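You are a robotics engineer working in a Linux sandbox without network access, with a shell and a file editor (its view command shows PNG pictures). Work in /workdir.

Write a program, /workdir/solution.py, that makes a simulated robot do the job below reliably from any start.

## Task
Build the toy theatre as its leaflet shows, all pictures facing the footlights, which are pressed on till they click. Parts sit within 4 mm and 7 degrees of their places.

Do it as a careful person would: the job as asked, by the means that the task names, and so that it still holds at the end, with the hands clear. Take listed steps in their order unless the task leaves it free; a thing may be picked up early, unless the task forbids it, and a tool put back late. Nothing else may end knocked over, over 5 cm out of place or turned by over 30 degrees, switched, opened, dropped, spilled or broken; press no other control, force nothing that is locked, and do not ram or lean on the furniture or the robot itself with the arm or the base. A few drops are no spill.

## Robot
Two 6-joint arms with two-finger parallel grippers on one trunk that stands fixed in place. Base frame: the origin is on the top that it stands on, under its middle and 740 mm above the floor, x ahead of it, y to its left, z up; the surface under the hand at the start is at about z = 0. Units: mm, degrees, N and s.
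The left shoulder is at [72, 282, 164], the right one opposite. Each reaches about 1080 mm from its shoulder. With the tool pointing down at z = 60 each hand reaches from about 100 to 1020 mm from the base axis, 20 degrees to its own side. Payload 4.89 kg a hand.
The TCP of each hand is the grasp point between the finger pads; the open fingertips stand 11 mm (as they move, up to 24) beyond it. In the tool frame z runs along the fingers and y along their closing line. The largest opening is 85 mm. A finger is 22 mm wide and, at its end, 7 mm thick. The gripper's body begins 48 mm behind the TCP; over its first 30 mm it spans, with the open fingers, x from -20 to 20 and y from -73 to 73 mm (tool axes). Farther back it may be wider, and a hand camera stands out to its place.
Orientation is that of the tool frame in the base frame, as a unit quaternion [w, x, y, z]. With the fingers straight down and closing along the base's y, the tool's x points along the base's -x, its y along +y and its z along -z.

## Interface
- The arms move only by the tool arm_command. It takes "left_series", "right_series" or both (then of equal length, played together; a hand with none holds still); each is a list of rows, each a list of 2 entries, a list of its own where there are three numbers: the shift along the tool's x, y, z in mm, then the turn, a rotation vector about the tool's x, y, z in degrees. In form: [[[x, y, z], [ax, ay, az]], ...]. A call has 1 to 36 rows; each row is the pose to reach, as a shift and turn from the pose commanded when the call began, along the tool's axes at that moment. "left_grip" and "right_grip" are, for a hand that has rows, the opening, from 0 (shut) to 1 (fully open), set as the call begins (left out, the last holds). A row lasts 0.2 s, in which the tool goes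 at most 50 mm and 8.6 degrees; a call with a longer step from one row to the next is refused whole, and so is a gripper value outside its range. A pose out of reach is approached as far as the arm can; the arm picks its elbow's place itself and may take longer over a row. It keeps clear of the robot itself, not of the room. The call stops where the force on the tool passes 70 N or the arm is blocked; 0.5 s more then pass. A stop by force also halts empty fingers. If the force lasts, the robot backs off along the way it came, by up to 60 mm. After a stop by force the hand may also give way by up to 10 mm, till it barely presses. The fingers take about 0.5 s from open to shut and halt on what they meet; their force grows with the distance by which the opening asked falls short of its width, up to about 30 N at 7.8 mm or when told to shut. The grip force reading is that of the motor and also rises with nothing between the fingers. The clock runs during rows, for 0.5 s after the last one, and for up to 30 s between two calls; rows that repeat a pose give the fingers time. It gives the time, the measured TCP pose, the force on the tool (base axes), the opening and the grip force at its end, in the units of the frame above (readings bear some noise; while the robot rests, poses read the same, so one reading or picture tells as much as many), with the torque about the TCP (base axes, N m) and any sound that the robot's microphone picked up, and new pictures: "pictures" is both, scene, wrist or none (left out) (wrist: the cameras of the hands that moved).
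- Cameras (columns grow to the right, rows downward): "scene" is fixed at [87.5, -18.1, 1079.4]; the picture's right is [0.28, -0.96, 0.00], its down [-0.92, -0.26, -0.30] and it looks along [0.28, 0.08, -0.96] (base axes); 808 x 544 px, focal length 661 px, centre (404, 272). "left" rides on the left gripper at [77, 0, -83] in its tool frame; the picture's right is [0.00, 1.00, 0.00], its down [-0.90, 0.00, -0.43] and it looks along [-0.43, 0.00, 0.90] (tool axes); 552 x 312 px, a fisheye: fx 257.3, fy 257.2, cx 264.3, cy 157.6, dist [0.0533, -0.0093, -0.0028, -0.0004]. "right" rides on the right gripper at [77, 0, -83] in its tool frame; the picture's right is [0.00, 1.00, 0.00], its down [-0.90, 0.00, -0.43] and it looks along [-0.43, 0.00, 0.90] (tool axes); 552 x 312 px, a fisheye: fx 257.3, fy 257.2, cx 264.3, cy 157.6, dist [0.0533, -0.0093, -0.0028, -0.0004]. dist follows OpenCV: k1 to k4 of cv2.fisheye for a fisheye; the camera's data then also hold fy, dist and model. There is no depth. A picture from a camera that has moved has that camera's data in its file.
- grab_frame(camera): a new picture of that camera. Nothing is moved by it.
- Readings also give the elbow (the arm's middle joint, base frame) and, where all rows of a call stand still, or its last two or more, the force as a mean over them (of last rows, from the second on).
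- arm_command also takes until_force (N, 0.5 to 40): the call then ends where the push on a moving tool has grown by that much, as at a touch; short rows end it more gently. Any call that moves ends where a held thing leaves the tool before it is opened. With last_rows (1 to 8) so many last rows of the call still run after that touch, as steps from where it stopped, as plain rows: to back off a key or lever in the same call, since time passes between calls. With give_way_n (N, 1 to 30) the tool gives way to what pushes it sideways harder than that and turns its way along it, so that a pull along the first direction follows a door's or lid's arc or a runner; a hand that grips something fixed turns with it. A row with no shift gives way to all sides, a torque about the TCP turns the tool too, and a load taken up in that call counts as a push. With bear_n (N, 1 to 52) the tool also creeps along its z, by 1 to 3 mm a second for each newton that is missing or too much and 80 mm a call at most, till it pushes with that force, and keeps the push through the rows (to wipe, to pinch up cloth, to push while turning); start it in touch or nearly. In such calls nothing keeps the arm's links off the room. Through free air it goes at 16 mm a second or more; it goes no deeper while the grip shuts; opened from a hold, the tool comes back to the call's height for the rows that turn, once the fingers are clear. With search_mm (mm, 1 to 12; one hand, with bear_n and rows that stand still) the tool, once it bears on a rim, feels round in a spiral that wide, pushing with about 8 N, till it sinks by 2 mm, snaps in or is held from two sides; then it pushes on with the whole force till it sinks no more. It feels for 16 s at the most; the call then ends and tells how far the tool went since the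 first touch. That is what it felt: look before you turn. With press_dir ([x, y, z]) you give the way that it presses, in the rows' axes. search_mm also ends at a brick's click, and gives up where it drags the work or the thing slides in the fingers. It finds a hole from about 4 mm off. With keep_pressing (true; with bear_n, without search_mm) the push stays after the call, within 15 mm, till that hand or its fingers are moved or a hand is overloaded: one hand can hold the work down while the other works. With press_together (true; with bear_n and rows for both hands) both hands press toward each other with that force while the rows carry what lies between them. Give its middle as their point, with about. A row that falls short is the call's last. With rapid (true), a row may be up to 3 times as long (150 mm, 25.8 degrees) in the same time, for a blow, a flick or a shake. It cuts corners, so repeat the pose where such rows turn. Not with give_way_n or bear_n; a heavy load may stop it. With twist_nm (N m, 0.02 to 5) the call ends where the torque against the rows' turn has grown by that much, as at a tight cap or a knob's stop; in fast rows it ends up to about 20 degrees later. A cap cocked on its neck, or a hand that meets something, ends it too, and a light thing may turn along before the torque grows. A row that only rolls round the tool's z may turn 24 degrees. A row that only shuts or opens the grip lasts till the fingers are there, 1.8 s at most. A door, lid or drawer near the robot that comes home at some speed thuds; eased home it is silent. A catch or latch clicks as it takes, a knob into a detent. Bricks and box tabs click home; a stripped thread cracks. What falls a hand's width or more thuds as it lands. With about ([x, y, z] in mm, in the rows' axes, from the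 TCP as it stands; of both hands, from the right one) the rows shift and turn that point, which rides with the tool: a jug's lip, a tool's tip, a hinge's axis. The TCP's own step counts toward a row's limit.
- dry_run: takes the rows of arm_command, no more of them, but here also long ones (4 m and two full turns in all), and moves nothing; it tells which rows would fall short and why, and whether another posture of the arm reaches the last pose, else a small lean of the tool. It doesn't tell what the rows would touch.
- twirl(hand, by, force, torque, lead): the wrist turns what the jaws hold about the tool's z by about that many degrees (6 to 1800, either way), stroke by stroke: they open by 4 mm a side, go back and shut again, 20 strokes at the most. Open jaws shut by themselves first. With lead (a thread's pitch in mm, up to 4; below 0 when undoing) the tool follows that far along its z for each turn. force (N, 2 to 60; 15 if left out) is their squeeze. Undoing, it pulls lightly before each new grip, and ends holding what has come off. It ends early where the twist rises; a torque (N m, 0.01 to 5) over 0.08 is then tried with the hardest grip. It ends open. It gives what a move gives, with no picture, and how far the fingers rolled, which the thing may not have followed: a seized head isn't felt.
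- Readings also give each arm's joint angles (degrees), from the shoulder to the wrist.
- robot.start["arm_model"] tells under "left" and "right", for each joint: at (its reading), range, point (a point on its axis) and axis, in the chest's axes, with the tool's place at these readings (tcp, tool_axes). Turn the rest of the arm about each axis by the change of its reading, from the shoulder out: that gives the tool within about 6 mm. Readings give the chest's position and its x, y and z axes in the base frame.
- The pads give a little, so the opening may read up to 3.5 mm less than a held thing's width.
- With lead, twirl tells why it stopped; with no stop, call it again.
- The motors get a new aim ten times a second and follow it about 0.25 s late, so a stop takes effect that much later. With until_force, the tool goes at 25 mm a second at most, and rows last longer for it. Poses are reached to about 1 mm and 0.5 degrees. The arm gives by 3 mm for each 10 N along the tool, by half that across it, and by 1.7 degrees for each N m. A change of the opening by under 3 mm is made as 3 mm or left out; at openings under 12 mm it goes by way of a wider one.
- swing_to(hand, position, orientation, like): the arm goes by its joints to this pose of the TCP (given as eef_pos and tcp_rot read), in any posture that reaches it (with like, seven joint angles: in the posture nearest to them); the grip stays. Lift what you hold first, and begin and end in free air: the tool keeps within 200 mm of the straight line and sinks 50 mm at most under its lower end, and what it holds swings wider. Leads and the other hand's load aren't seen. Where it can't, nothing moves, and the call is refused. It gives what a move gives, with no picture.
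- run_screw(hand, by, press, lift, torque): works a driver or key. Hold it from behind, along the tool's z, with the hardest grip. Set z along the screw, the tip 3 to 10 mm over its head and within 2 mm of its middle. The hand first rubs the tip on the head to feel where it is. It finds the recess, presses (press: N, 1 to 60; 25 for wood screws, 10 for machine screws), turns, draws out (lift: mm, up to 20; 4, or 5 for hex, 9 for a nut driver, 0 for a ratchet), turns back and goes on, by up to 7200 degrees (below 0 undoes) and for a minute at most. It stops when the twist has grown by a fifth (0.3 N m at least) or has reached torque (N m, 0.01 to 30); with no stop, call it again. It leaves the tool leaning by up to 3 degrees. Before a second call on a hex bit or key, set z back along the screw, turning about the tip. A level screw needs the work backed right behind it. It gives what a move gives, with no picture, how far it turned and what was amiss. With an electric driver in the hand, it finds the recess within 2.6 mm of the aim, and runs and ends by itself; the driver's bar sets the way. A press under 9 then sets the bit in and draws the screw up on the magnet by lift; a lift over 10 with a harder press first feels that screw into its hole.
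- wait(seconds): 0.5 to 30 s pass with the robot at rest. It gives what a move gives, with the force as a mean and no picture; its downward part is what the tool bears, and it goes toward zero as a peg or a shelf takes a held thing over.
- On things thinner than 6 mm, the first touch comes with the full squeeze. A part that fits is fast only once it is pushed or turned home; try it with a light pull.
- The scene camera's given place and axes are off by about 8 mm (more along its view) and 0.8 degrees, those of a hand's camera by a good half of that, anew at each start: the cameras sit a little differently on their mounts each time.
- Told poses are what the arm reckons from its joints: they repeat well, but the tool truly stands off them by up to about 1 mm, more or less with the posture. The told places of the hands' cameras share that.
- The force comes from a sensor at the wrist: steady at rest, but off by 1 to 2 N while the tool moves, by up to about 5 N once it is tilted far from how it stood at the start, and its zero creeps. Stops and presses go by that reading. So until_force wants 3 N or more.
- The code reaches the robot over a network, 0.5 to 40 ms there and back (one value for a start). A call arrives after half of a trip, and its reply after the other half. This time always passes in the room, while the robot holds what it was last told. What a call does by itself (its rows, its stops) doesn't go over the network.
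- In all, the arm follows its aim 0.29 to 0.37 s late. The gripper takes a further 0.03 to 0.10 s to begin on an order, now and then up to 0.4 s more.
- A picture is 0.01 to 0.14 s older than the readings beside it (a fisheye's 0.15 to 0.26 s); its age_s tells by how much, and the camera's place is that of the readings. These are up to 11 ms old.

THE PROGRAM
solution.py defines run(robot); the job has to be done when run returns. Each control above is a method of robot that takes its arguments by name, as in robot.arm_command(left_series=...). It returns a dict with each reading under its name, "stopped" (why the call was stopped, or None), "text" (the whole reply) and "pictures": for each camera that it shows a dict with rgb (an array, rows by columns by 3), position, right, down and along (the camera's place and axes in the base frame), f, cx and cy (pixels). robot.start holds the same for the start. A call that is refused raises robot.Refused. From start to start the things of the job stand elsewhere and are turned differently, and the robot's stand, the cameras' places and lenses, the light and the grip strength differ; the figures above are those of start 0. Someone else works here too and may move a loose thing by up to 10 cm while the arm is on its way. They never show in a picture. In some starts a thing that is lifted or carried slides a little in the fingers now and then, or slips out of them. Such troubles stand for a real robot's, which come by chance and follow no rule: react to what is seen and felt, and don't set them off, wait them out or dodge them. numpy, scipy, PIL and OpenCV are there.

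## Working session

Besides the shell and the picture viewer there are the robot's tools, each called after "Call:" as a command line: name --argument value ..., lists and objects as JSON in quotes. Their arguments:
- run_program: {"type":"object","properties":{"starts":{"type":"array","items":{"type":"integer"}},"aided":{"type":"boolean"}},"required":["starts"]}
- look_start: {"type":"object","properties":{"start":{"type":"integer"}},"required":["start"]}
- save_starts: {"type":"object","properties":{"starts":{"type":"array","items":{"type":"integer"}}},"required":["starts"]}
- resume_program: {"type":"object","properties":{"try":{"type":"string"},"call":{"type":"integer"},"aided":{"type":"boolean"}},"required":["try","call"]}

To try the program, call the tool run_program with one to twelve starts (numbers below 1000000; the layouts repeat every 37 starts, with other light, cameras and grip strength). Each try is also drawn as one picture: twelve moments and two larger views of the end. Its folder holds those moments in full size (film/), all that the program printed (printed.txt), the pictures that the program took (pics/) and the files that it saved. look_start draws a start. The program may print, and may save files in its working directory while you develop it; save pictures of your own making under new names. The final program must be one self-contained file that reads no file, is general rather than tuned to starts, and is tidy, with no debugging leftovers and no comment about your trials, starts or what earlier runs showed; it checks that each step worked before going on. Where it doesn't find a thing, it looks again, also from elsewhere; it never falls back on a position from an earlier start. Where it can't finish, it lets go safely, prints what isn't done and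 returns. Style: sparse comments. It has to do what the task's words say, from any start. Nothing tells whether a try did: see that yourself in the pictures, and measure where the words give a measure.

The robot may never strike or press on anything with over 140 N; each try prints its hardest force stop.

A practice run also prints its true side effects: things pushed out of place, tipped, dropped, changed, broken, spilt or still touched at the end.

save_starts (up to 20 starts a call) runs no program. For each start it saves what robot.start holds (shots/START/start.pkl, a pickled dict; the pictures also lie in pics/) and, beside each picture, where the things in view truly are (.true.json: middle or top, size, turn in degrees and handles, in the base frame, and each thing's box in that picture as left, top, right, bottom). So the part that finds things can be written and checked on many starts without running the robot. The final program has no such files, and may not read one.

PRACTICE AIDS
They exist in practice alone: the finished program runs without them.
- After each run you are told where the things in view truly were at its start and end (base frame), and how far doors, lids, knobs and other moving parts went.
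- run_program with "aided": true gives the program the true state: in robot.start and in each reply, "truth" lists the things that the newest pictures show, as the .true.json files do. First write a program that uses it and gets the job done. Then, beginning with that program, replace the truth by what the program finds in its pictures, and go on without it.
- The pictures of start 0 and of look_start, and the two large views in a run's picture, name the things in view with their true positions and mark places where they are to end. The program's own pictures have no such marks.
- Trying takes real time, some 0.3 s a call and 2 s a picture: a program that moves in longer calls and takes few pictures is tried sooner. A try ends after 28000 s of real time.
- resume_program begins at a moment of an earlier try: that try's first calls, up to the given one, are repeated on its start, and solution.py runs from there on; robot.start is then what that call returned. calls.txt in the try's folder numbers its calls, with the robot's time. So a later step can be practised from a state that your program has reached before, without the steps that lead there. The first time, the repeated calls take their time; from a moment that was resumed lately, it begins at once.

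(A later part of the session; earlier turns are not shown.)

Call:
run_program --starts '[25,17,12,10,20,27,28,29]'

```text
start 25: the program ran to its end; ended at 1922 s after 984 calls; force stops 0; side effects: none; picture: runs/025_start25/film.png
truly, at the start (base frame, mm): theatre stage middle [323.0, 37.0, 14.0], turned -94.0 degrees; waves panel middle [291.0, 279.0, 27.0], turned -90.0 degrees; sailing boat figure middle [396.0, -285.0, 44.0], turned -90.0 degrees; whale figure middle [396.0, -186.0, 37.0], turned -90.0 degrees; lighthouse figure middle [466.0, -225.0, 58.0], turned -90.0 degrees; houses panel middle [361.0, 279.0, 41.0], turned -90.0 degrees; fir tree figure middle [466.0, -295.0, 59.0], turned -90.0 degrees; clock tower figure middle [465.0, -155.0, 60.0], turned -90.0 degrees; hills panel middle [431.0, 279.0, 54.0], turned -90.0 degrees; sky panel middle [503.0, 279.0, 68.0], turned -90.0 degrees; pillar middle [397.0, -380.0, 77.0], turned -90.0 degrees; finial middle [202.0, 278.0, 16.0], turned -178.0 degrees; pillar middle [467.0, -380.0, 77.0], turned -90.0 degrees; finial middle [399.0, 491.0, 25.0], turned -161.0 degrees; theatre header middle [298.0, -210.0, 30.0], turned 73.0 degrees; footlight middle [265.0, 344.0, 18.0], turned -144.0 degrees
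truly, at the end (base frame, mm): theatre stage middle [324.0, 37.0, 14.0], turned -93.0 degrees; waves panel middle [272.0, 40.0, 25.0], turned -93.0 degrees; sailing boat figure middle [296.0, 79.0, 42.0], turned -93.0 degrees; whale figure middle [294.0, 12.0, 35.0], turned -93.0 degrees; lighthouse figure middle [315.0, -27.0, 56.0], turned -93.0 degrees; houses panel middle [337.0, 36.0, 39.0], turned -93.0 degrees; fir tree figure middle [381.0, 137.0, 22.0], turned -14.0 degrees; clock tower figure middle [363.0, 39.0, 58.0], turned -93.0 degrees; hills panel middle [384.0, 34.0, 52.0], turned -93.0 degrees; sky panel middle [503.0, 279.0, 68.0], turned -90.0 degrees; pillar middle [396.0, -380.0, 77.0], turned -90.0 degrees; finial middle [202.0, 278.0, 16.0], turned -178.0 degrees; pillar middle [466.0, -380.0, 77.0], turned -90.0 degrees; finial middle [398.0, 491.0, 25.0], turned -161.0 degrees; theatre header middle [297.0, -210.0, 30.0], turned 73.0 degrees; footlight middle [242.0, 1.0, 29.0], turned 109.0 degrees
ee: it does not go home | fir tree: it does not go home | Stopped: it does not go home. Not done: fir tree, sky, pillar 1, pillar 2, header, finial 1, finial 2.

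start 17: the program ran to its end; ended at 1091 s after 567 calls; force stops 0; side effects: none; picture: runs/025_start17/film.png
truly, at the start (base frame, mm): theatre stage middle [361.0, 35.0, 14.0], turned -89.0 degrees; waves panel middle [291.0, 279.0, 27.0], turned -90.0 degrees; sailing boat figure middle [391.0, -286.0, 44.0], turned -93.0 degrees; whale figure middle [396.0, -187.0, 37.0], turned -93.0 degrees; lighthouse figure middle [464.0, -230.0, 58.0], turned -93.0 degrees; houses panel middle [361.0, 279.0, 41.0], turned -90.0 degrees; fir tree figure middle [461.0, -300.0, 59.0], turned -93.0 degrees; clock tower figure middle [467.0, -160.0, 60.0], turned -93.0 degrees; hills panel middle [431.0, 279.0, 54.0], turned -90.0 degrees; sky panel middle [503.0, 279.0, 68.0], turned -90.0 degrees; pillar middle [387.0, -381.0, 77.0], turned -93.0 degrees; finial middle [218.0, 298.0, 16.0], turned -173.0 degrees; pillar middle [457.0, -385.0, 77.0], turned -93.0 degrees; finial middle [654.0, 462.0, 17.0], turned 78.0 degrees; theatre header middle [203.0, -230.0, 27.0], turned 60.0 degrees; footlight middle [193.0, 410.0, 9.0], turned 149.0 degrees
truly, at the end (base frame, mm): theatre stage middle [362.0, 36.0, 14.0], turned -90.0 degrees; waves panel middle [310.0, 35.0, 25.0], turned -90.0 degrees; sailing boat figure middle [331.0, 76.0, 42.0], turned -89.0 degrees; whale figure middle [333.0, 10.0, 35.0], turned -89.0 degrees; lighthouse figure middle [354.0, -27.0, 56.0], turned -89.0 degrees; houses panel middle [376.0, 37.0, 39.0], turned -90.0 degrees; fir tree figure middle [396.0, 96.0, 57.0], turned -90.0 degrees; clock tower figure middle [396.0, 42.0, 58.0], turned -90.0 degrees; hills panel middle [422.0, 36.0, 52.0],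 turned -90.0 degrees; sky panel middle [442.0, 37.0, 66.0], turned -89.0 degrees; pillar middle [283.0, 133.0, 75.0], turned -89.0 degrees; finial middle [283.0, 133.0, 148.0], turned -37.0 degrees; pillar middle [285.0, -63.0, 75.0], turned -89.0 degrees; finial middle [653.0, 459.0, 16.0], turned 78.0 degrees; theatre header middle [283.0, 36.0, 146.0], turned -90.0 degrees; footlight middle [281.0, 75.0, 29.0], turned -164.0 degrees
finial 2: no loose finial is in sight | Stopped: the cloth is not where it was. Not done: finial 2.

start 12: the program ran to its end; ended at 931 s after 497 calls; force stops 0; side effects: none; picture: runs/025_start12/film.png
truly, at the start (base frame, mm): theatre stage middle [343.0, 35.0, 14.0], turned -84.0 degrees; waves panel middle [291.0, 279.0, 27.0], turned -90.0 degrees; sailing boat figure middle [414.0, -284.0, 44.0], turned -90.0 degrees; whale figure middle [414.0, -185.0, 37.0], turned -90.0 degrees; lighthouse figure middle [484.0, -225.0, 58.0], turned -90.0 degrees; houses panel middle [361.0, 279.0, 41.0], turned -90.0 degrees; fir tree figure middle [483.0, -295.0, 59.0], turned -90.0 degrees; clock tower figure middle [484.0, -155.0, 60.0], turned -90.0 degrees; hills panel middle [431.0, 279.0, 54.0], turned -90.0 degrees; sky panel middle [503.0, 279.0, 68.0], turned -90.0 degrees; pillar middle [413.0, -379.0, 77.0], turned -90.0 degrees; pillar middle [483.0, -380.0, 77.0], turned -90.0 degrees; finial middle [262.0, 271.0, 25.0], turned 166.0 degrees; theatre header middle [312.0, -381.0, 30.0], turned -117.0 degrees; footlight middle [154.0, 230.0, 9.0], turned -97.0 degrees; footlight middle [208.0, 289.0, 9.0], turned -64.0 degrees
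truly, at the end (base frame, mm): theatre stage middle [342.0, 35.0, 14.0], turned -85.0 degrees; waves panel middle [291.0, 30.0, 25.0], turned -85.0 degrees; sailing boat figure middle [308.0, 72.0, 42.0], turned -84.0 degrees; whale figure middle [315.0, 6.0, 35.0], turned -85.0 degrees; lighthouse figure middle [340.0, -30.0, 56.0], turned -84.0 degrees; houses panel middle [356.0, 36.0, 39.0], turned -85.0 degrees; fir tree figure middle [372.0, 98.0, 57.0], turned -85.0 degrees; clock tower figure middle [378.0, 43.0, 58.0], turned -84.0 degrees; hills panel middle [402.0, 40.0, 52.0], turned -85.0 degrees; sky panel middle [422.0, 43.0, 66.0], turned -85.0 degrees; pillar middle [255.0, 125.0, 75.0], turned -85.0 degrees; finial middle [255.0, 124.0, 148.0], turned -172.0 degrees; pillar middle [274.0, -70.0, 75.0], turned -84.0 degrees; finial middle [274.0, -70.0, 148.0], turned 81.0 degrees; theatre header middle [264.0, 28.0, 146.0], turned -85.0 degrees; footlight middle [266.0, -13.0, 29.0], turned -1.0 degrees
footlight 2: it does not go home | The theatre is built.

start 10: the program ran to its end; ended at 797 s after 426 calls; force stops 0; side effects: none; picture: runs/025_start10/film.png
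truly, at the start (base frame, mm): theatre stage middle [358.0, 34.0, 14.0], turned -91.0 degrees; waves panel middle [291.0, 279.0, 27.0], turned -90.0 degrees; sailing boat figure middle [394.0, -291.0, 44.0], turned -85.0 degrees; whale figure middle [386.0, -192.0, 37.0], turned -85.0 degrees; lighthouse figure middle [459.0, -225.0, 58.0], turned -85.0 degrees; houses panel middle [361.0, 279.0, 41.0], turned -90.0 degrees; fir tree figure middle [465.0, -295.0, 59.0], turned -85.0 degrees; clock tower figure middle [453.0, -155.0, 60.0], turned -85.0 degrees; hills panel middle [431.0, 279.0, 54.0], turned -90.0 degrees; sky panel middle [503.0, 279.0, 68.0], turned -90.0 degrees; pillar middle [402.0, -386.0, 77.0], turned -85.0 degrees; finial middle [217.0, 362.0, 16.0], turned -65.0 degrees; pillar middle [472.0, -380.0, 77.0], turned -85.0 degrees; finial middle [485.0, 128.0, 16.0], turned 71.0 degrees; theatre header middle [275.0, -386.0, 30.0], turned -135.0 degrees; footlight middle [414.0, 494.0, 18.0], turned -110.0 degrees
truly, at the end (base frame, mm): theatre stage middle [360.0, 34.0, 14.0], turned -92.0 degrees; waves panel middle [308.0, 36.0, 25.0], turned -92.0 degrees; sailing boat figure middle [331.0, 75.0, 42.0], turned -92.0 degrees; whale figure middle [329.0, 9.0, 35.0], turned -92.0 degrees; lighthouse figure middle [352.0, -29.0, 56.0], turned -92.0 degrees; houses panel middle [374.0, 34.0, 39.0], turned -92.0 degrees; fir tree figure middle [397.0, 93.0, 57.0], turned -92.0 degrees; clock tower figure middle [396.0, 38.0, 58.0], turned -92.0 degrees; hills panel middle [420.0, 32.0, 52.0], turned -92.0 degrees; sky panel middle [442.0, 32.0, 66.0], turned -92.0 degrees; pillar middle [285.0, 135.0, 75.0], turned -92.0 degrees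; finial middle [285.0, 135.0, 148.0], turned 54.0 degrees; pillar middle [279.0, -61.0, 75.0], turned -92.0 degrees; finial middle [278.0, -61.0, 148.0], turned -21.0 degrees; theatre header middle [281.0, 36.0, 146.0], turned -92.0 degrees; footlight middle [281.0, 77.0, 29.0], turned 157.0 degrees
The theatre is built.

start 20: the program ran to its end; ended at 776 s after 437 calls; force stops 0; side effects: none; picture: runs/025_start20/film.png
truly, at the start (base frame, mm): theatre stage middle [328.0, 46.0, 14.0], turned -87.0 degrees; waves panel middle [291.0, 279.0, 27.0], turned -90.0 degrees; sailing boat figure middle [396.0, -295.0, 44.0], turned -98.0 degrees; whale figure middle [409.0, -197.0, 37.0], turned -98.0 degrees; lighthouse figure middle [473.0, -245.0, 58.0], turned -98.0 degrees; houses panel middle [361.0, 279.0, 41.0], turned -90.0 degrees; fir tree figure middle [464.0, -315.0, 59.0], turned -98.0 degrees; clock tower figure middle [482.0, -176.0, 60.0], turned -98.0 degrees; hills panel middle [431.0, 279.0, 54.0], turned -90.0 degrees; sky panel middle [503.0, 279.0, 68.0], turned -90.0 degrees; pillar middle [383.0, -390.0, 77.0], turned -98.0 degrees; finial middle [344.0, 492.0, 25.0], turned 177.0 degrees; pillar middle [452.0, -399.0, 77.0], turned -98.0 degrees; finial middle [137.0, 305.0, 16.0], turned -47.0 degrees; theatre header middle [252.0, -346.0, 30.0], turned -125.0 degrees; footlight middle [195.0, 328.0, 9.0], turned 106.0 degrees
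truly, at the end (base frame, mm): theatre stage middle [329.0, 46.0, 14.0], turned -87.0 degrees; waves panel middle [277.0, 43.0, 25.0], turned -87.0 degrees; sailing boat figure middle [297.0, 85.0, 42.0], turned -87.0 degrees; whale figure middle [300.0, 18.0, 35.0], turned -87.0 degrees; lighthouse figure middle [324.0, -18.0, 56.0], turned -87.0 degrees; houses panel middle [342.0, 46.0, 39.0], turned -87.0 degrees; fir tree figure middle [359.0, 107.0, 57.0], turned -87.0 degrees; clock tower figure middle [365.0, 53.0, 58.0], turned -87.0 degrees; hills panel middle [389.0, 48.0, 52.0], turned -87.0 degrees; sky panel middle [410.0, 50.0, 66.0], turned -87.0 degrees; pillar middle [246.0, 140.0, 75.0], turned -87.0 degrees; finial middle [256.0, -56.0, 148.0], turned 89.0 degrees; pillar middle [256.0, -56.0, 75.0], turned -87.0 degrees; finial middle [246.0, 139.0, 148.0], turned 151.0 degrees; theatre header middle [251.0, 41.0, 146.0], turned -87.0 degrees; footlight middle [247.0, 82.0, 29.0], turned -177.0 degrees
The theatre is built.

start 27: the program ran to its end; ended at 2000 s after 915 calls; force stops 0; side effects: none; picture: runs/025_start27/film.png
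truly, at the start (base frame, mm): theatre stage middle [289.0, 36.0, 14.0], turned -89.0 degrees; waves panel middle [241.0, 279.0, 27.0], turned -90.0 degrees; sailing boat figure middle [337.0, -292.0, 44.0], turned -84.0 degrees; whale figure middle [327.0, -193.0, 37.0], turned -84.0 degrees; lighthouse figure middle [401.0, -225.0, 58.0], turned -84.0 degrees; houses panel middle [311.0, 279.0, 41.0], turned -90.0 degrees; fir tree figure middle [408.0, -295.0, 59.0], turned -84.0 degrees; clock tower figure middle [394.0, -156.0, 60.0], turned -84.0 degrees; hills panel middle [381.0, 279.0, 54.0], turned -90.0 degrees; sky panel middle [453.0, 279.0, 68.0], turned -90.0 degrees; pillar middle [347.0, -387.0, 77.0], turned -84.0 degrees; finial middle [210.0, 354.0, 25.0], turned -18.0 degrees; pillar middle [417.0, -380.0, 77.0], turned -84.0 degrees; finial middle [432.0, 96.0, 16.0], turned 158.0 degrees; theatre header middle [134.0, -176.0, 28.0], turned -4.0 degrees; footlight middle [283.0, 385.0, 18.0], turned -148.0 degrees
truly, at the end (base frame, mm): theatre stage middle [289.0, 36.0, 14.0], turned -89.0 degrees; waves panel middle [238.0, 35.0, 25.0], turned -89.0 degrees; sailing boat figure middle [257.0, 76.0, 42.0], turned -89.0 degrees; whale figure middle [259.0, 9.0, 35.0], turned -89.0 degrees; lighthouse figure middle [282.0, -28.0, 56.0], turned -89.0 degrees; houses panel middle [303.0, 37.0, 39.0], turned -89.0 degrees; fir tree figure middle [324.0, 97.0, 57.0], turned -89.0 degrees; clock tower figure middle [325.0, 42.0, 58.0], turned -89.0 degrees; hills panel middle [349.0, 38.0, 52.0], turned -89.0 degrees; sky panel middle [369.0, 37.0, 66.0], turned -89.0 degrees; pillar middle [223.0, 79.0, 38.0], turned 180.0 degrees; finial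 middle [209.0, 354.0, 25.0], turned -18.0 degrees; pillar middle [213.0, -63.0, 75.0], turned -87.0 degrees; finial middle [432.0, 96.0, 16.0], turned 158.0 degrees; theatre header middle [159.0, 57.0, 7.0], turned -89.0 degrees; footlight middle [208.0, 75.0, 29.0], turned 168.0 degrees
t show in its place | header: no loose header is in sight | tattr(self.robot, name)(**arguments)
  File "<string>", line 28, in call
RuntimeError: dev time cap

start 28: the program ran to its end; ended at 1137 s after 679 calls; force stops 0; side effects: none; picture: runs/025_start28/film.png
truly, at the start (base frame, mm): theatre stage middle [242.0, -13.0, 14.0], turned -90.0 degrees; waves panel middle [191.0, 229.0, 27.0], turned -90.0 degrees; sailing boat figure middle [316.0, -341.0, 44.0], turned -89.0 degrees; whale figure middle [314.0, -242.0, 37.0], turned -89.0 degrees; lighthouse figure middle [385.0, -280.0, 58.0], turned -89.0 degrees; houses panel middle [261.0, 229.0, 41.0], turned -90.0 degrees; fir tree figure middle [386.0, -350.0, 59.0], turned -89.0 degrees; clock tower figure middle [384.0, -210.0, 60.0], turned -89.0 degrees; hills panel middle [331.0, 229.0, 54.0], turned -90.0 degrees; sky panel middle [403.0, 229.0, 68.0], turned -90.0 degrees; pillar middle [317.0, -436.0, 77.0], turned -89.0 degrees; finial middle [122.0, 244.0, 16.0], turned 93.0 degrees; pillar middle [387.0, -435.0, 77.0], turned -89.0 degrees; finial middle [360.0, 444.0, 25.0], turned -38.0 degrees; theatre header middle [151.0, -249.0, 30.0], turned 51.0 degrees; footlight middle [221.0, 463.0, 9.0], turned 9.0 degrees
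truly, at the end (base frame, mm): theatre stage middle [246.0, -15.0, 14.0], turned -90.0 degrees; waves panel middle [194.0, -14.0, 25.0], turned -90.0 degrees; sailing boat figure middle [216.0, 25.0, 42.0], turned -90.0 degrees; whale figure middle [216.0, -41.0, 35.0], turned -90.0 degrees; lighthouse figure middle [238.0, -78.0, 56.0], turned -90.0 degrees; houses panel middle [260.0, -15.0, 39.0], turned -90.0 degrees; fir tree figure middle [284.0, 45.0, 57.0], turned -90.0 degrees; clock tower figure middle [285.0, -10.0, 58.0], turned -90.0 degrees; hills panel middle [306.0, -15.0, 52.0], turned -90.0 degrees; sky panel middle [326.0, -15.0, 66.0], turned -90.0 degrees; pillar middle [169.0, 83.0, 75.0], turned -90.0 degrees; finial middle [169.0, 83.0, 148.0], turned 122.0 degrees; pillar middle [168.0, -112.0, 75.0], turned -90.0 degrees; finial middle [169.0, -113.0, 148.0], turned -128.0 degrees; theatre header middle [168.0, -14.0, 146.0], turned -90.0 degrees; footlight middle [166.0, 26.0, 29.0], turned 144.0 degrees
footlight 2: the fingers do not close on it | The theatre is built.

start 29: the program ran to its end; ended at 293 s after 192 calls; force stops 0; side effects: none; picture: runs/025_start29/film.png
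truly, at the start (base frame, mm): theatre stage middle [291.0, 134.0, 14.0], turned -99.0 degrees; waves panel middle [238.0, 375.0, 27.0], turned -90.0 degrees; sailing boat figure middle [353.0, -199.0, 44.0], turned -89.0 degrees; whale figure middle [350.0, -100.0, 37.0], turned -89.0 degrees; lighthouse figure middle [421.0, -138.0, 58.0], turned -89.0 degrees; houses panel middle [308.0, 375.0, 41.0], turned -90.0 degrees; fir tree figure middle [423.0, -208.0, 59.0], turned -89.0 degrees; clock tower figure middle [419.0, -68.0, 60.0], turned -89.0 degrees; hills panel middle [378.0, 376.0, 54.0], turned -90.0 degrees; sky panel middle [450.0, 376.0, 68.0], turned -90.0 degrees; pillar middle [355.0, -294.0, 77.0], turned -89.0 degrees; finial middle [424.0, 624.0, 16.0], turned -163.0 degrees; pillar middle [425.0, -292.0, 77.0], turned -89.0 degrees; finial middle [216.0, 547.0, 25.0], turned 155.0 degrees; theatre header middle [251.0, -218.0, 30.0], turned 99.0 degrees; footlight middle [214.0, 411.0, 18.0], turned -175.0 degrees
truly, at the end (base frame, mm): theatre stage middle [292.0, 134.0, 14.0], turned -99.0 degrees; waves panel middle [239.0, 375.0, 27.0], turned -90.0 degrees; sailing boat figure middle [353.0, -199.0, 44.0], turned -89.0 degrees; whale figure middle [350.0, -100.0, 37.0], turned -89.0 degrees; lighthouse figure middle [421.0, -138.0, 58.0], turned -89.0 degrees; houses panel middle [309.0, 375.0, 41.0], turned -90.0 degrees; fir tree figure middle [423.0, -208.0, 59.0], turned -89.0 degrees; clock tower figure middle [419.0, -68.0, 60.0], turned -89.0 degrees; hills panel middle [379.0, 376.0, 54.0], turned -90.0 degrees; sky panel middle [451.0, 376.0, 68.0], turned -90.0 degrees; pillar middle [355.0, -294.0, 77.0], turned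 -89.0 degrees; finial middle [424.0, 624.0, 16.0], turned -163.0 degrees; pillar middle [425.0, -292.0, 77.0], turned -89.0 degrees; finial middle [216.0, 547.0, 25.0], turned 155.0 degrees; theatre header middle [251.0, -218.0, 30.0], turned 99.0 degrees; footlight middle [219.0, 186.0, 29.0], turned -97.0 degrees
 the way down. Not done: footlight 2, waves, whale, boat, houses, lighthouse, hills, clock tower, fir tree, sky, pillar 1, pillar 2, header, finial 1, finial 2.
```

```bash
cd /workdir && cat dev/show.sh; for s in 25 17 12 27 28 29; do echo "== $s"; grep -n "PRINT" runs/025_start$s/calls.log | grep -v "in place$" | cut -c1-150 | head -12; done; grep -n "SNAP fir" runs/025_start25/calls.log;  grep -n "SNAP header" runs/025_start27/calls.log; grep -n "SNAP footlight 2" runs/025_start{29,12,28}/calls.log
```

```text
#!/bin/bash
# show.sh RUN FROM TO
sed -n "/^$2 t/,/^$3 t/p" /workdir/runs/$1/calls.log | sed -E "s/'(left|right)_series': '([0-9]+r) [^']*'/\1\2/; s/ M\[[^]]*\]//; s/the force on the tool changed.*/FC/; s/'press_dir[^]]*\]//; s/ t[0-9.]+ arm_//; s/'pictures': 'wrist'/P/; s/'(left|right)_grip': ([0-9.]{3,4})[0-9]*/g\2/; s/'until_force': /uf/; s/stopped in row [0-9]+ \([a-z ]*\)://; s/ F\[[^]]*, ([^],]*)\]/ F\1/" | cut -c1-${4:-150}
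== 25
642:# PRINT fir tree: it does not go home
812:# PRINT fir tree: it does not go home
992:# PRINT fir tree: it does not go home
1177:# PRINT fir tree: it does not go home
1367:# PRINT fir tree: it does not go home
1559:# PRINT fir tree: it does not go home
1560:# PRINT Stopped: it does not go home. Not done: fir tree, sky, pillar 1, pillar 2, header, finial 1, finial 2.
== 17
777:# PRINT finial 2: no loose finial is in sight
787:# PRINT Stopped: the cloth is not where it was. Not done: finial 2.
== 12
201:# PRINT footlight 2: it does not go home
744:# PRINT The theatre is built.
== 27
735:# PRINT header: it does not go home
902:# PRINT header: it does not go home
992:# PRINT header: it does not show in its place
1231:# PRINT header: no loose header is in sight
== 28
386:# PRINT footlight 2: the fingers do not close on it
1003:# PRINT The theatre is built.
== 29
131:# PRINT footlight 2: no hand can take it where it lies
160:# PRINT footlight 2: no hand can take it where it lies
189:# PRINT footlight 2: no hand can take it where it lies
218:# PRINT footlight 2: no hand can take it where it lies
247:# PRINT footlight 2: no hand can take it where it lies
275:# PRINT footlight 2: the fingers meet something on the way down
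276:# PRINT Stopped: the fingers meet something on the way down. Not done: footlight 2, waves, whale, boat, houses, lighthouse, hills, clock tower, fi
453:# SNAP fir tree at call 251
552:# SNAP header at call 302
runs/025_start29/calls.log:107:# SNAP footlight 2 at call 53
runs/025_start12/calls.log:107:# SNAP footlight 2 at call 53
runs/025_start28/calls.log:109:# SNAP footlight 2 at call 54
```

```bash
cd /workdir && dev/show.sh 025_start25 251 292 130
```

```text
251 {right8r, P} -> [356.6, 38.1, 154.0] w14.0 F-0.1 
# refit . stage => 0.92
# refine 1v T(356.4,37.2,7.0|y-4.5 t0) => [T(356.5,37.4,7.0|y-4.5 t1) 0.57]
# confirm right clock tower => True
# PRINT clock tower: in place
# SNAP fir tree at call 251
252 {right13r, g0.18, P} -> [465.0, -295.3, 177.5] w16.8 F0.2 
# refit . figures => 0.68
253 {right1r} -> [464.7, -294.5, 177.5] w16.8 F0.4 
254 {right7r, uf10, P} -> [464.9, -294.6, 153.2] w16.8 F0.4 
# refit . figures => 0.66
# > take right fir tree fir tree T(464.2,-295.1,91.0|y-89.8 t180)
255 {right1r} -> [464.9, -294.6, 153.2] w16.8 F0.2 
256 {right13r, uf8} -> [464.2, -294.9, 90.7] w16.8 F0.4 
257 {right1r} -> [464.2, -294.9, 90.7] w16.8 F0.2 
258 {right4r, g0.0} -> [464.2, -294.9, 90.8] w2.8 F0.7 
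259 {right6r} -> [464.1, -294.5, 144.0] w2.8 F0.2 
# > insert right fir tree
260 {right15r, P} -> [399.6, 92.5, 229.3] w2.8 F0.1 
# refit . stage => 1.00
261 {right2r} -> [360.8, 92.4, 229.1] w2.8 F0.0 
262 {right21r, uf10, P} -> [360.7, 93.1, 136.9] w2.8 F0.2 
#    err [-0.2, -0.1, 48.1, -0.2, 0.2, 0.0]
# refit . stage => 0.89
263 {right1r} -> [364.4, 92.1, 135.1] w2.8 F0.2 
264 {right29r, uf16} -> [365.0, 93.4, 84.7] w2.8 F13.6 
#    err [4.1, 1.3, -4.1, 0.2, 0.1, -0.0]
265 {right1r} -> [364.2, 92.7, 84.8] w2.8 F4.6 
266 {right1r} -> [360.2, 92.4, 83.3] w2.8 F2.0 
267 {right1r} -> [360.0, 92.5, 87.4] w2.8 F0.6 
268 {right1r} -> [359.9, 92.2, 88.6] w2.8 F0.2 
269 {right11r, uf4} -> [360.3, 92.5, 83.3] w2.8 F0.6  FC
#    err [-0.4, -0.3, 11.6, 0.0, -0.0, -0.0]
270 {right18r, , 'bear_n': 4} -> [359.9, 92.0, 73.4] w2.8 F1.8 
#    err [-0.8, -1.0, 1.7, -0.2, -0.0, -0.0]
271 {right4r, uf5} -> [360.2, 92.2, 73.4] w2.8 F1.6  FC
#    err [-0.5, -0.8, 1.7, -0.2, -0.0, -0.0]
272 {right5r, uf10} -> [360.7, 92.5, 73.5] w2.8 F2.6  FC
#    err [-0.0, -0.5, 1.8, -0.2, -0.0, -0.0]
273 {right4r} -> [360.1, 92.1, 88.0] w2.8 F0.4 
274 {right6r} -> [360.0, 92.1, 120.2] w2.8 F0.2 
275 {right3r, uf10, P} -> [360.9, 92.2, 120.2] w2.8 F0.2 
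#    err [0.1, -0.7, 48.5, -0.1, 0.1, -0.0]
# refit . stage => 1.00
276 {right1r} -> [363.5, 92.2, 118.2] w2.8 F0.6 
277 {right29r, uf16} -> [363.8, 92.4, 75.5] w2.8 F1.9  FC
#    err [4.2, 0.7, 3.8, 0.1, 0.1, 0.4]
278 {right1r} -> [362.7, 92.0, 79.6] w2.8 F0.0 
279 {right1r} -> [359.3, 91.8, 79.5] w2.8 F0.5 
280 {right11r, uf4} -> [359.6, 92.3, 73.5] w2.8 F0.7  FC
#    err [0.2, 0.4, 11.0, 0.2, -0.2, -0.0]
281 {right18r, , 'bear_n': 4} -> [359.5, 92.0, 72.6] w2.8 F3.5 
#    err [0.2, -0.1, 10.1, 0.0, -0.2, -0.0]
282 {right8r, uf5} -> [359.6, 92.1, 72.5] w2.8 F1.4  FC
#    err [0.6, 0.0, 10.0, 0.0, -0.5, -0.0]
283 {right18r, , 'bear_n': 4} -> [359.3, 92.3, 72.2] w2.8 F3.5 
#    err [0.2, -0.1, 9.7, -0.2, -0.4, 0.1]
284 {right8r, uf5} -> [359.4, 92.4, 72.1] w2.8 F1.9  FC
#    err [0.5, 0.1, 9.6, -0.1, -0.7, -0.0]
285 {right9r, uf10} -> [359.7, 92.5, 72.3] w2.8 F2.3  FC
#    err [0.3, 0.4, 9.8, 0.0, -0.2, -0.0]
286 {right4r} -> [359.3, 92.4, 86.7] w2.8 F-0.1 
287 {right4r} -> [359.7, 91.5, 110.4] w2.8 F0.4 
# > relocate right stage
288 {right4r} -> [359.9, 91.7, 270.4] w2.8 F0.4 
289 {right14r, P} -> [291.7, 34.9, 292.3] w2.8 F0.5 
# match => [T(319.0,33.0,0.0|y-4.4 t0) 0.49]
# settle 1v T(319.0,33.0,0.0|y-4.4 t0) => [T(318.6,33.5,0.0|y-4.3 t0) 0.98]
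# refit . stage => 0.96
290 {right14r, P} -> [399.6, 90.4, 228.9] w2.8 F0.8 
# refit . stage => 1.00
291 {right2r} -> [359.9, 91.4, 229.3] w2.8 F0.6 
292 {right26r, uf10, P} -> [360.0, 91.3, 111.0] w2.8 F0.7 
```

```bash
cd /workdir && cat dev/v1.py; rm -f tmp/a.png; python dev/v1.py 025_start25 260 262 275 290; for s in 25 17 12 10 20 27 28; do echo -n "$s: "; grep -A1 "'until_force': 16" runs/025_start$s/calls.log | grep err | head -14 | awk -F', ' '{printf "%s ",$3}'; echo; done
```

```text
exec(open('/workdir/dev/load.py').read())
run=sys.argv[1]; V=stored(run); ims=[]
for n in map(int,sys.argv[2:]):
    v=V[n]; items=[]
    ims.append(draw(v,items,1.6))
sheet(ims,2)
25: 9.2 7.7 0.1 4.3 -4.3 11.7 -3.8 -4.1 3.8 12.9 13.3 12.7 13.0 12.9 
17: 12.9 12.9 13.0 13.0 12.7 13.0 12.8 12.6 13.1 12.9 12.8 16.2 
12: 12.7 16.9 17.0 12.9 13.0 13.2 12.7 16.8 13.0 13.0 12.8 17.1 
10: 12.9 12.9 12.8 12.8 18.6 13.0 14.4 12.9 13.1 13.0 13.0 17.4 
20: 12.7 13.0 12.8 13.0 15.8 13.1 12.9 12.9 12.7 17.7 12.8 17.3 
27: 13.0 13.0 12.7 13.1 13.3 13.0 13.1 13.0 13.2 13.1 13.1 8.6 18.2 17.6 
28: 13.3 13.0 12.8 13.3 12.5 13.1 13.0 22.1 12.6 13.2 12.8 12.9 8.6 26.7 
```

View /workdir/tmp/a.png

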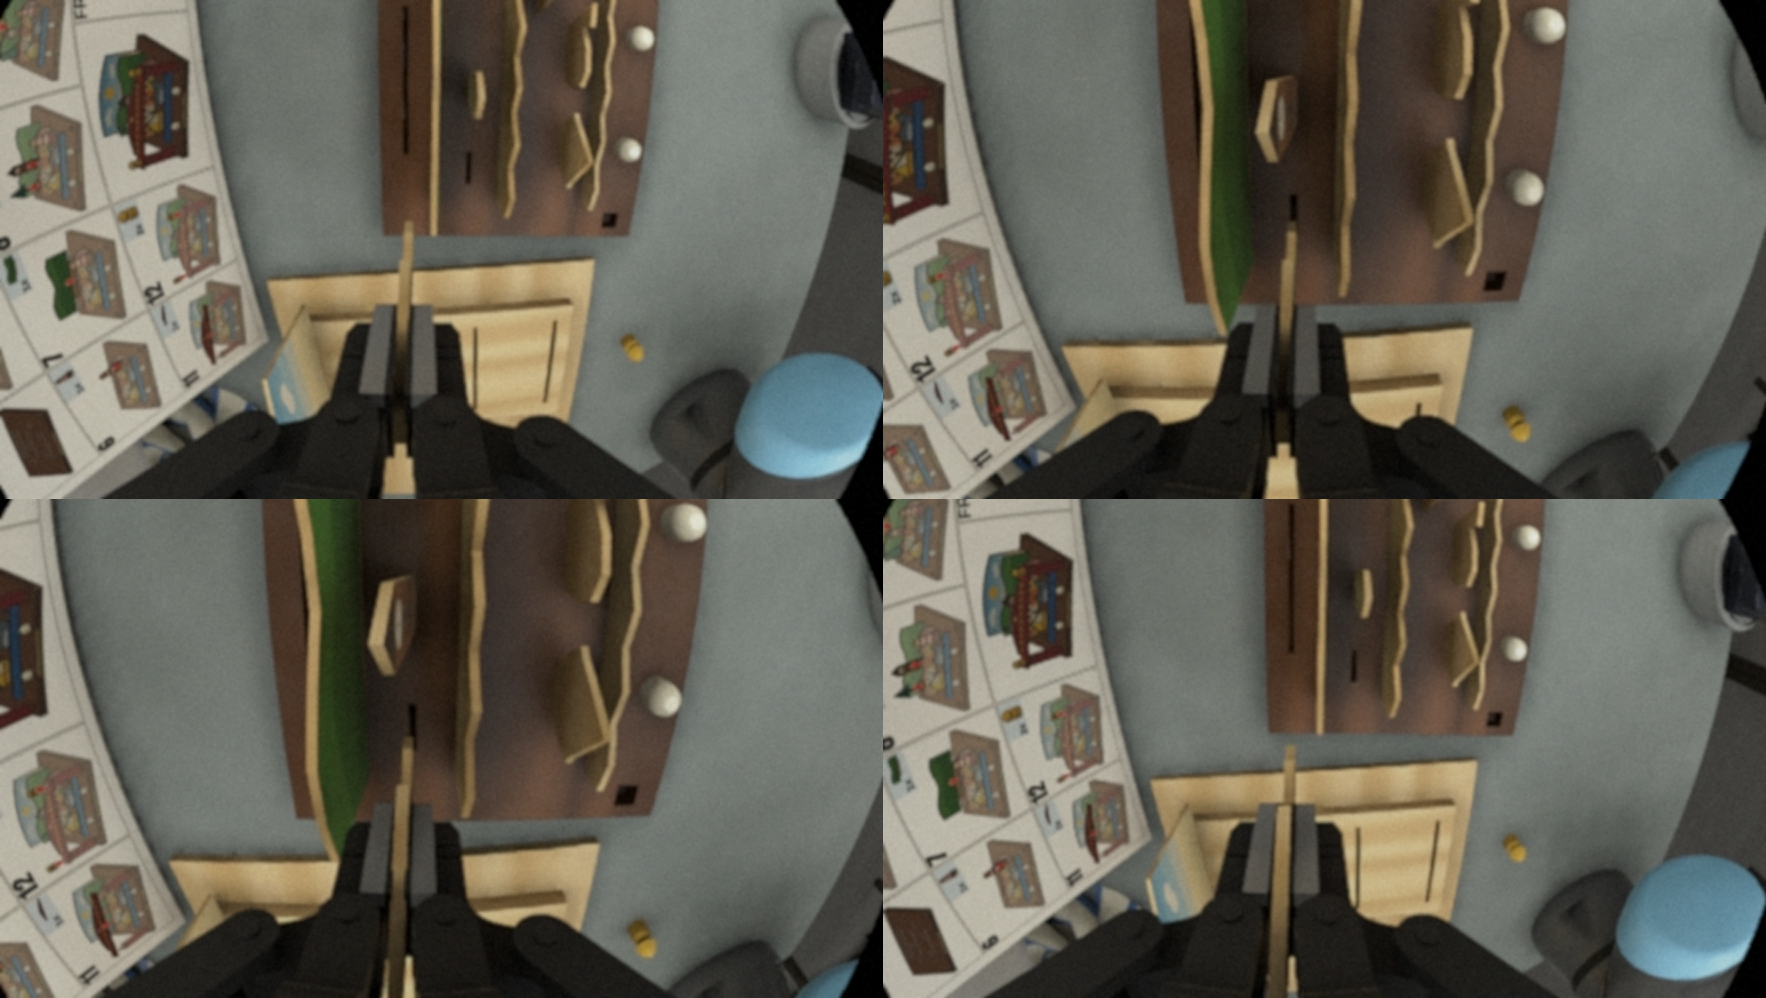

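```bash
cd /workdir && dev/show.sh 025_start27 302 345 140
```

```text
302 {right8r, P} -> [211.8, -62.9, 188.0] w32.0 F-1.3 
# refit . stage => 0.94
# refine 1v T(212.1,-62.7,7.0|y1.0 t0) => [T(212.1,-62.9,7.1|y0.9 t0) 0.94]
# confirm right pillar 2 => True
# PRINT pillar 2: in place
# SNAP header at call 302
303 {right21r} -> [172.2, -88.7, 198.5] w32.0 F-1.8 
304 {right9r, P} -> [146.2, -151.0, 116.3] w31.6 F-1.4 
305 {right22r} -> [173.9, -122.8, 151.3] w31.6 F-0.9 
306 {right12r, P} -> [154.4, -187.3, 115.9] w31.6 F-0.1 
# fit_header 2v T(143.0,-171.0,0.0|y80.0 t0) => [T(141.8,-177.9,8.6|y85.5 t4) 0.64]
# painted_side 2v => 1.00
307 {right8r, P} -> [162.5, -174.6, 115.9] w31.6 F-1.2 
# fit_header 3v T(143.0,-171.0,0.0|y80.0 t0) => [T(141.6,-177.7,8.2|y85.6 t4) 0.73]
# painted_side 3v => 1.00
# find header => [T(141.6,-177.7,8.2|y85.6 t4) loose header 19]
308 {right21r, g0.21} -> [145.8, -179.1, 101.8] w18.0 F-1.0 
309 {right4r, g0.21, P} -> [143.6, -179.3, 100.6] w18.0 F-0.9 
# refine 1v T(141.6,-177.7,8.2|y85.6 t4) => [T(141.6,-177.6,8.2|y85.8 t4) 0.89]
# > take right header loose header 19 T(144.2,-179.1,45.3|y176.1 t171)
310 {right1r} -> [143.6, -179.3, 100.6] w18.0 F-0.6 
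311 {right12r, uf8} -> [144.1, -179.0, 45.8] w17.6 F-0.2 
312 {right1r} -> [144.0, -179.1, 45.7] w17.6 F0.0 
313 {right4r, g0.0} -> [144.0, -179.1, 45.9] w4.0 F2.2 
314 {right6r} -> [144.1, -179.9, 98.0] w4.0 F-1.9 
# > insert right header
315 {right18r, P} -> [250.3, 30.5, 217.9] w4.0 F-0.2 
# refit . stage => 1.00
316 {right3r} -> [209.7, 31.2, 217.6] w4.0 F-1.7 
317 {right3r, uf10, P} -> [209.9, 31.0, 215.2] w4.0 F-1.4 
#    err [-0.2, 0.1, 52.7, 0.1, 0.1, 0.0]
# refit . stage => 1.00
318 {right1r} -> [209.5, 38.8, 213.2] w4.0 F-0.8 
319 {right31r, uf16} -> [210.5, 39.0, 171.1] w4.0 F1.1  FC
#    err [0.9, 8.8, 8.6, 0.6, -0.2, 0.0]
320 {right1r} -> [209.3, 38.2, 175.2] w4.0 F-1.7 
321 {right1r} -> [209.8, 30.4, 174.8] w4.0 F-1.4 
322 {right13r, uf4} -> [209.8, 30.9, 171.2] w4.0 F-0.5  FC
#    err [0.0, 0.4, 18.1, 0.1, -0.2, 0.0]
323 {right18r, , 'bear_n': 4} -> [210.2, 30.7, 170.9] w4.0 F2.5 
#    err [0.5, 0.2, 17.8, 0.1, -0.3, -0.1]
324 {right12r, uf5} -> [210.3, 30.8, 170.7] w4.0 F0.6  FC
#    err [0.6, 0.3, 17.6, 0.2, -0.2, -0.1]
325 {right2r, , 'bear_n': 8, 'search_mm': 3} -> [212.1, 31.0, 170.6] w4.0 F7.2 the right tool went since the first touch: [2.1, -0.1, -0.1]
#    err [2.4, 0.4, 17.4, -0.0, -0.3, -0.4]
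326 {right5r} -> [211.8, 30.6, 187.4] w4.0 F-1.3 
327 {right4r} -> [211.9, 30.6, 206.2] w4.0 F-1.2 
328 {right3r, uf10, P} -> [209.9, 30.5, 205.3] w4.0 F-0.4 
#    err [-0.1, -0.1, 52.1, 0.0, 0.2, 0.1]
# refit . stage => 1.00
329 {right1r} -> [209.4, 39.3, 203.6] w4.0 F-0.9 
330 {right31r, uf16} -> [209.6, 39.4, 171.3] w4.0 F0.7  FC
#    err [-0.0, 8.3, 18.2, 0.2, 0.1, 0.2]
331 {right1r} -> [209.7, 39.2, 175.0] w4.0 F-0.9 
332 {right1r} -> [209.0, 31.1, 174.8] w4.0 F-1.0 
333 {right13r, uf4} -> [209.0, 31.2, 170.8] w4.0 F0.4  FC
#    err [-0.7, 0.1, 17.5, 0.1, -0.0, 0.2]
334 {right18r, , 'bear_n': 4} -> [209.1, 31.0, 170.7] w4.0 F4.0 
#    err [-0.5, -0.1, 17.4, 0.0, -0.1, 0.2]
335 {right11r, uf5} -> [209.5, 31.0, 170.8] w4.0 F0.7  FC
#    err [-0.2, -0.1, 17.5, 0.1, -0.0, 0.2]
336 {right2r, , 'bear_n': 8, 'search_mm': 4} -> [210.8, 32.6, 170.5] w4.0 F6.8 the right tool went since the first touch: [1.0, 1.2, -0.1]
#    err [1.1, 1.4, 17.2, 0.0, 0.1, -0.3]
337 {right6r} -> [210.0, 32.5, 187.0] w4.0 F-1.0 
338 {right4r} -> [209.8, 32.5, 206.2] w4.0 F-1.2 
# > relocate right stage
339 {right2r} -> [210.3, 32.0, 269.6] w4.0 F-1.6 
340 {right14r, P} -> [260.3, 37.2, 291.7] w4.0 F-1.5 
# match => [T(287.0,37.0,0.0|y0.7 t0) 0.42]
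# settle 1v T(287.0,37.0,0.0|y0.7 t0) => [T(288.1,36.5,0.0|y0.8 t0) 0.99]
# refit . stage => 0.99
341 {right14r, P} -> [249.8, 30.5, 218.1] w4.0 F-0.6 
# refit . stage => 0.99
342 {right3r} -> [209.8, 31.2, 217.6] w4.0 F-1.2 
343 {right5r, uf10, P} -> [210.0, 31.2, 206.6] w4.0 F-0.9 
#    err [-0.1, 0.1, 53.3, 0.1, 0.3, -0.0]
# refit . stage => 1.00
344 {right1r} -> [209.7, 38.1, 204.1] w4.0 F-1.3 
345 {right31r, uf16} -> [210.9, 38.4, 170.9] w4.0 F0.4  FC
```

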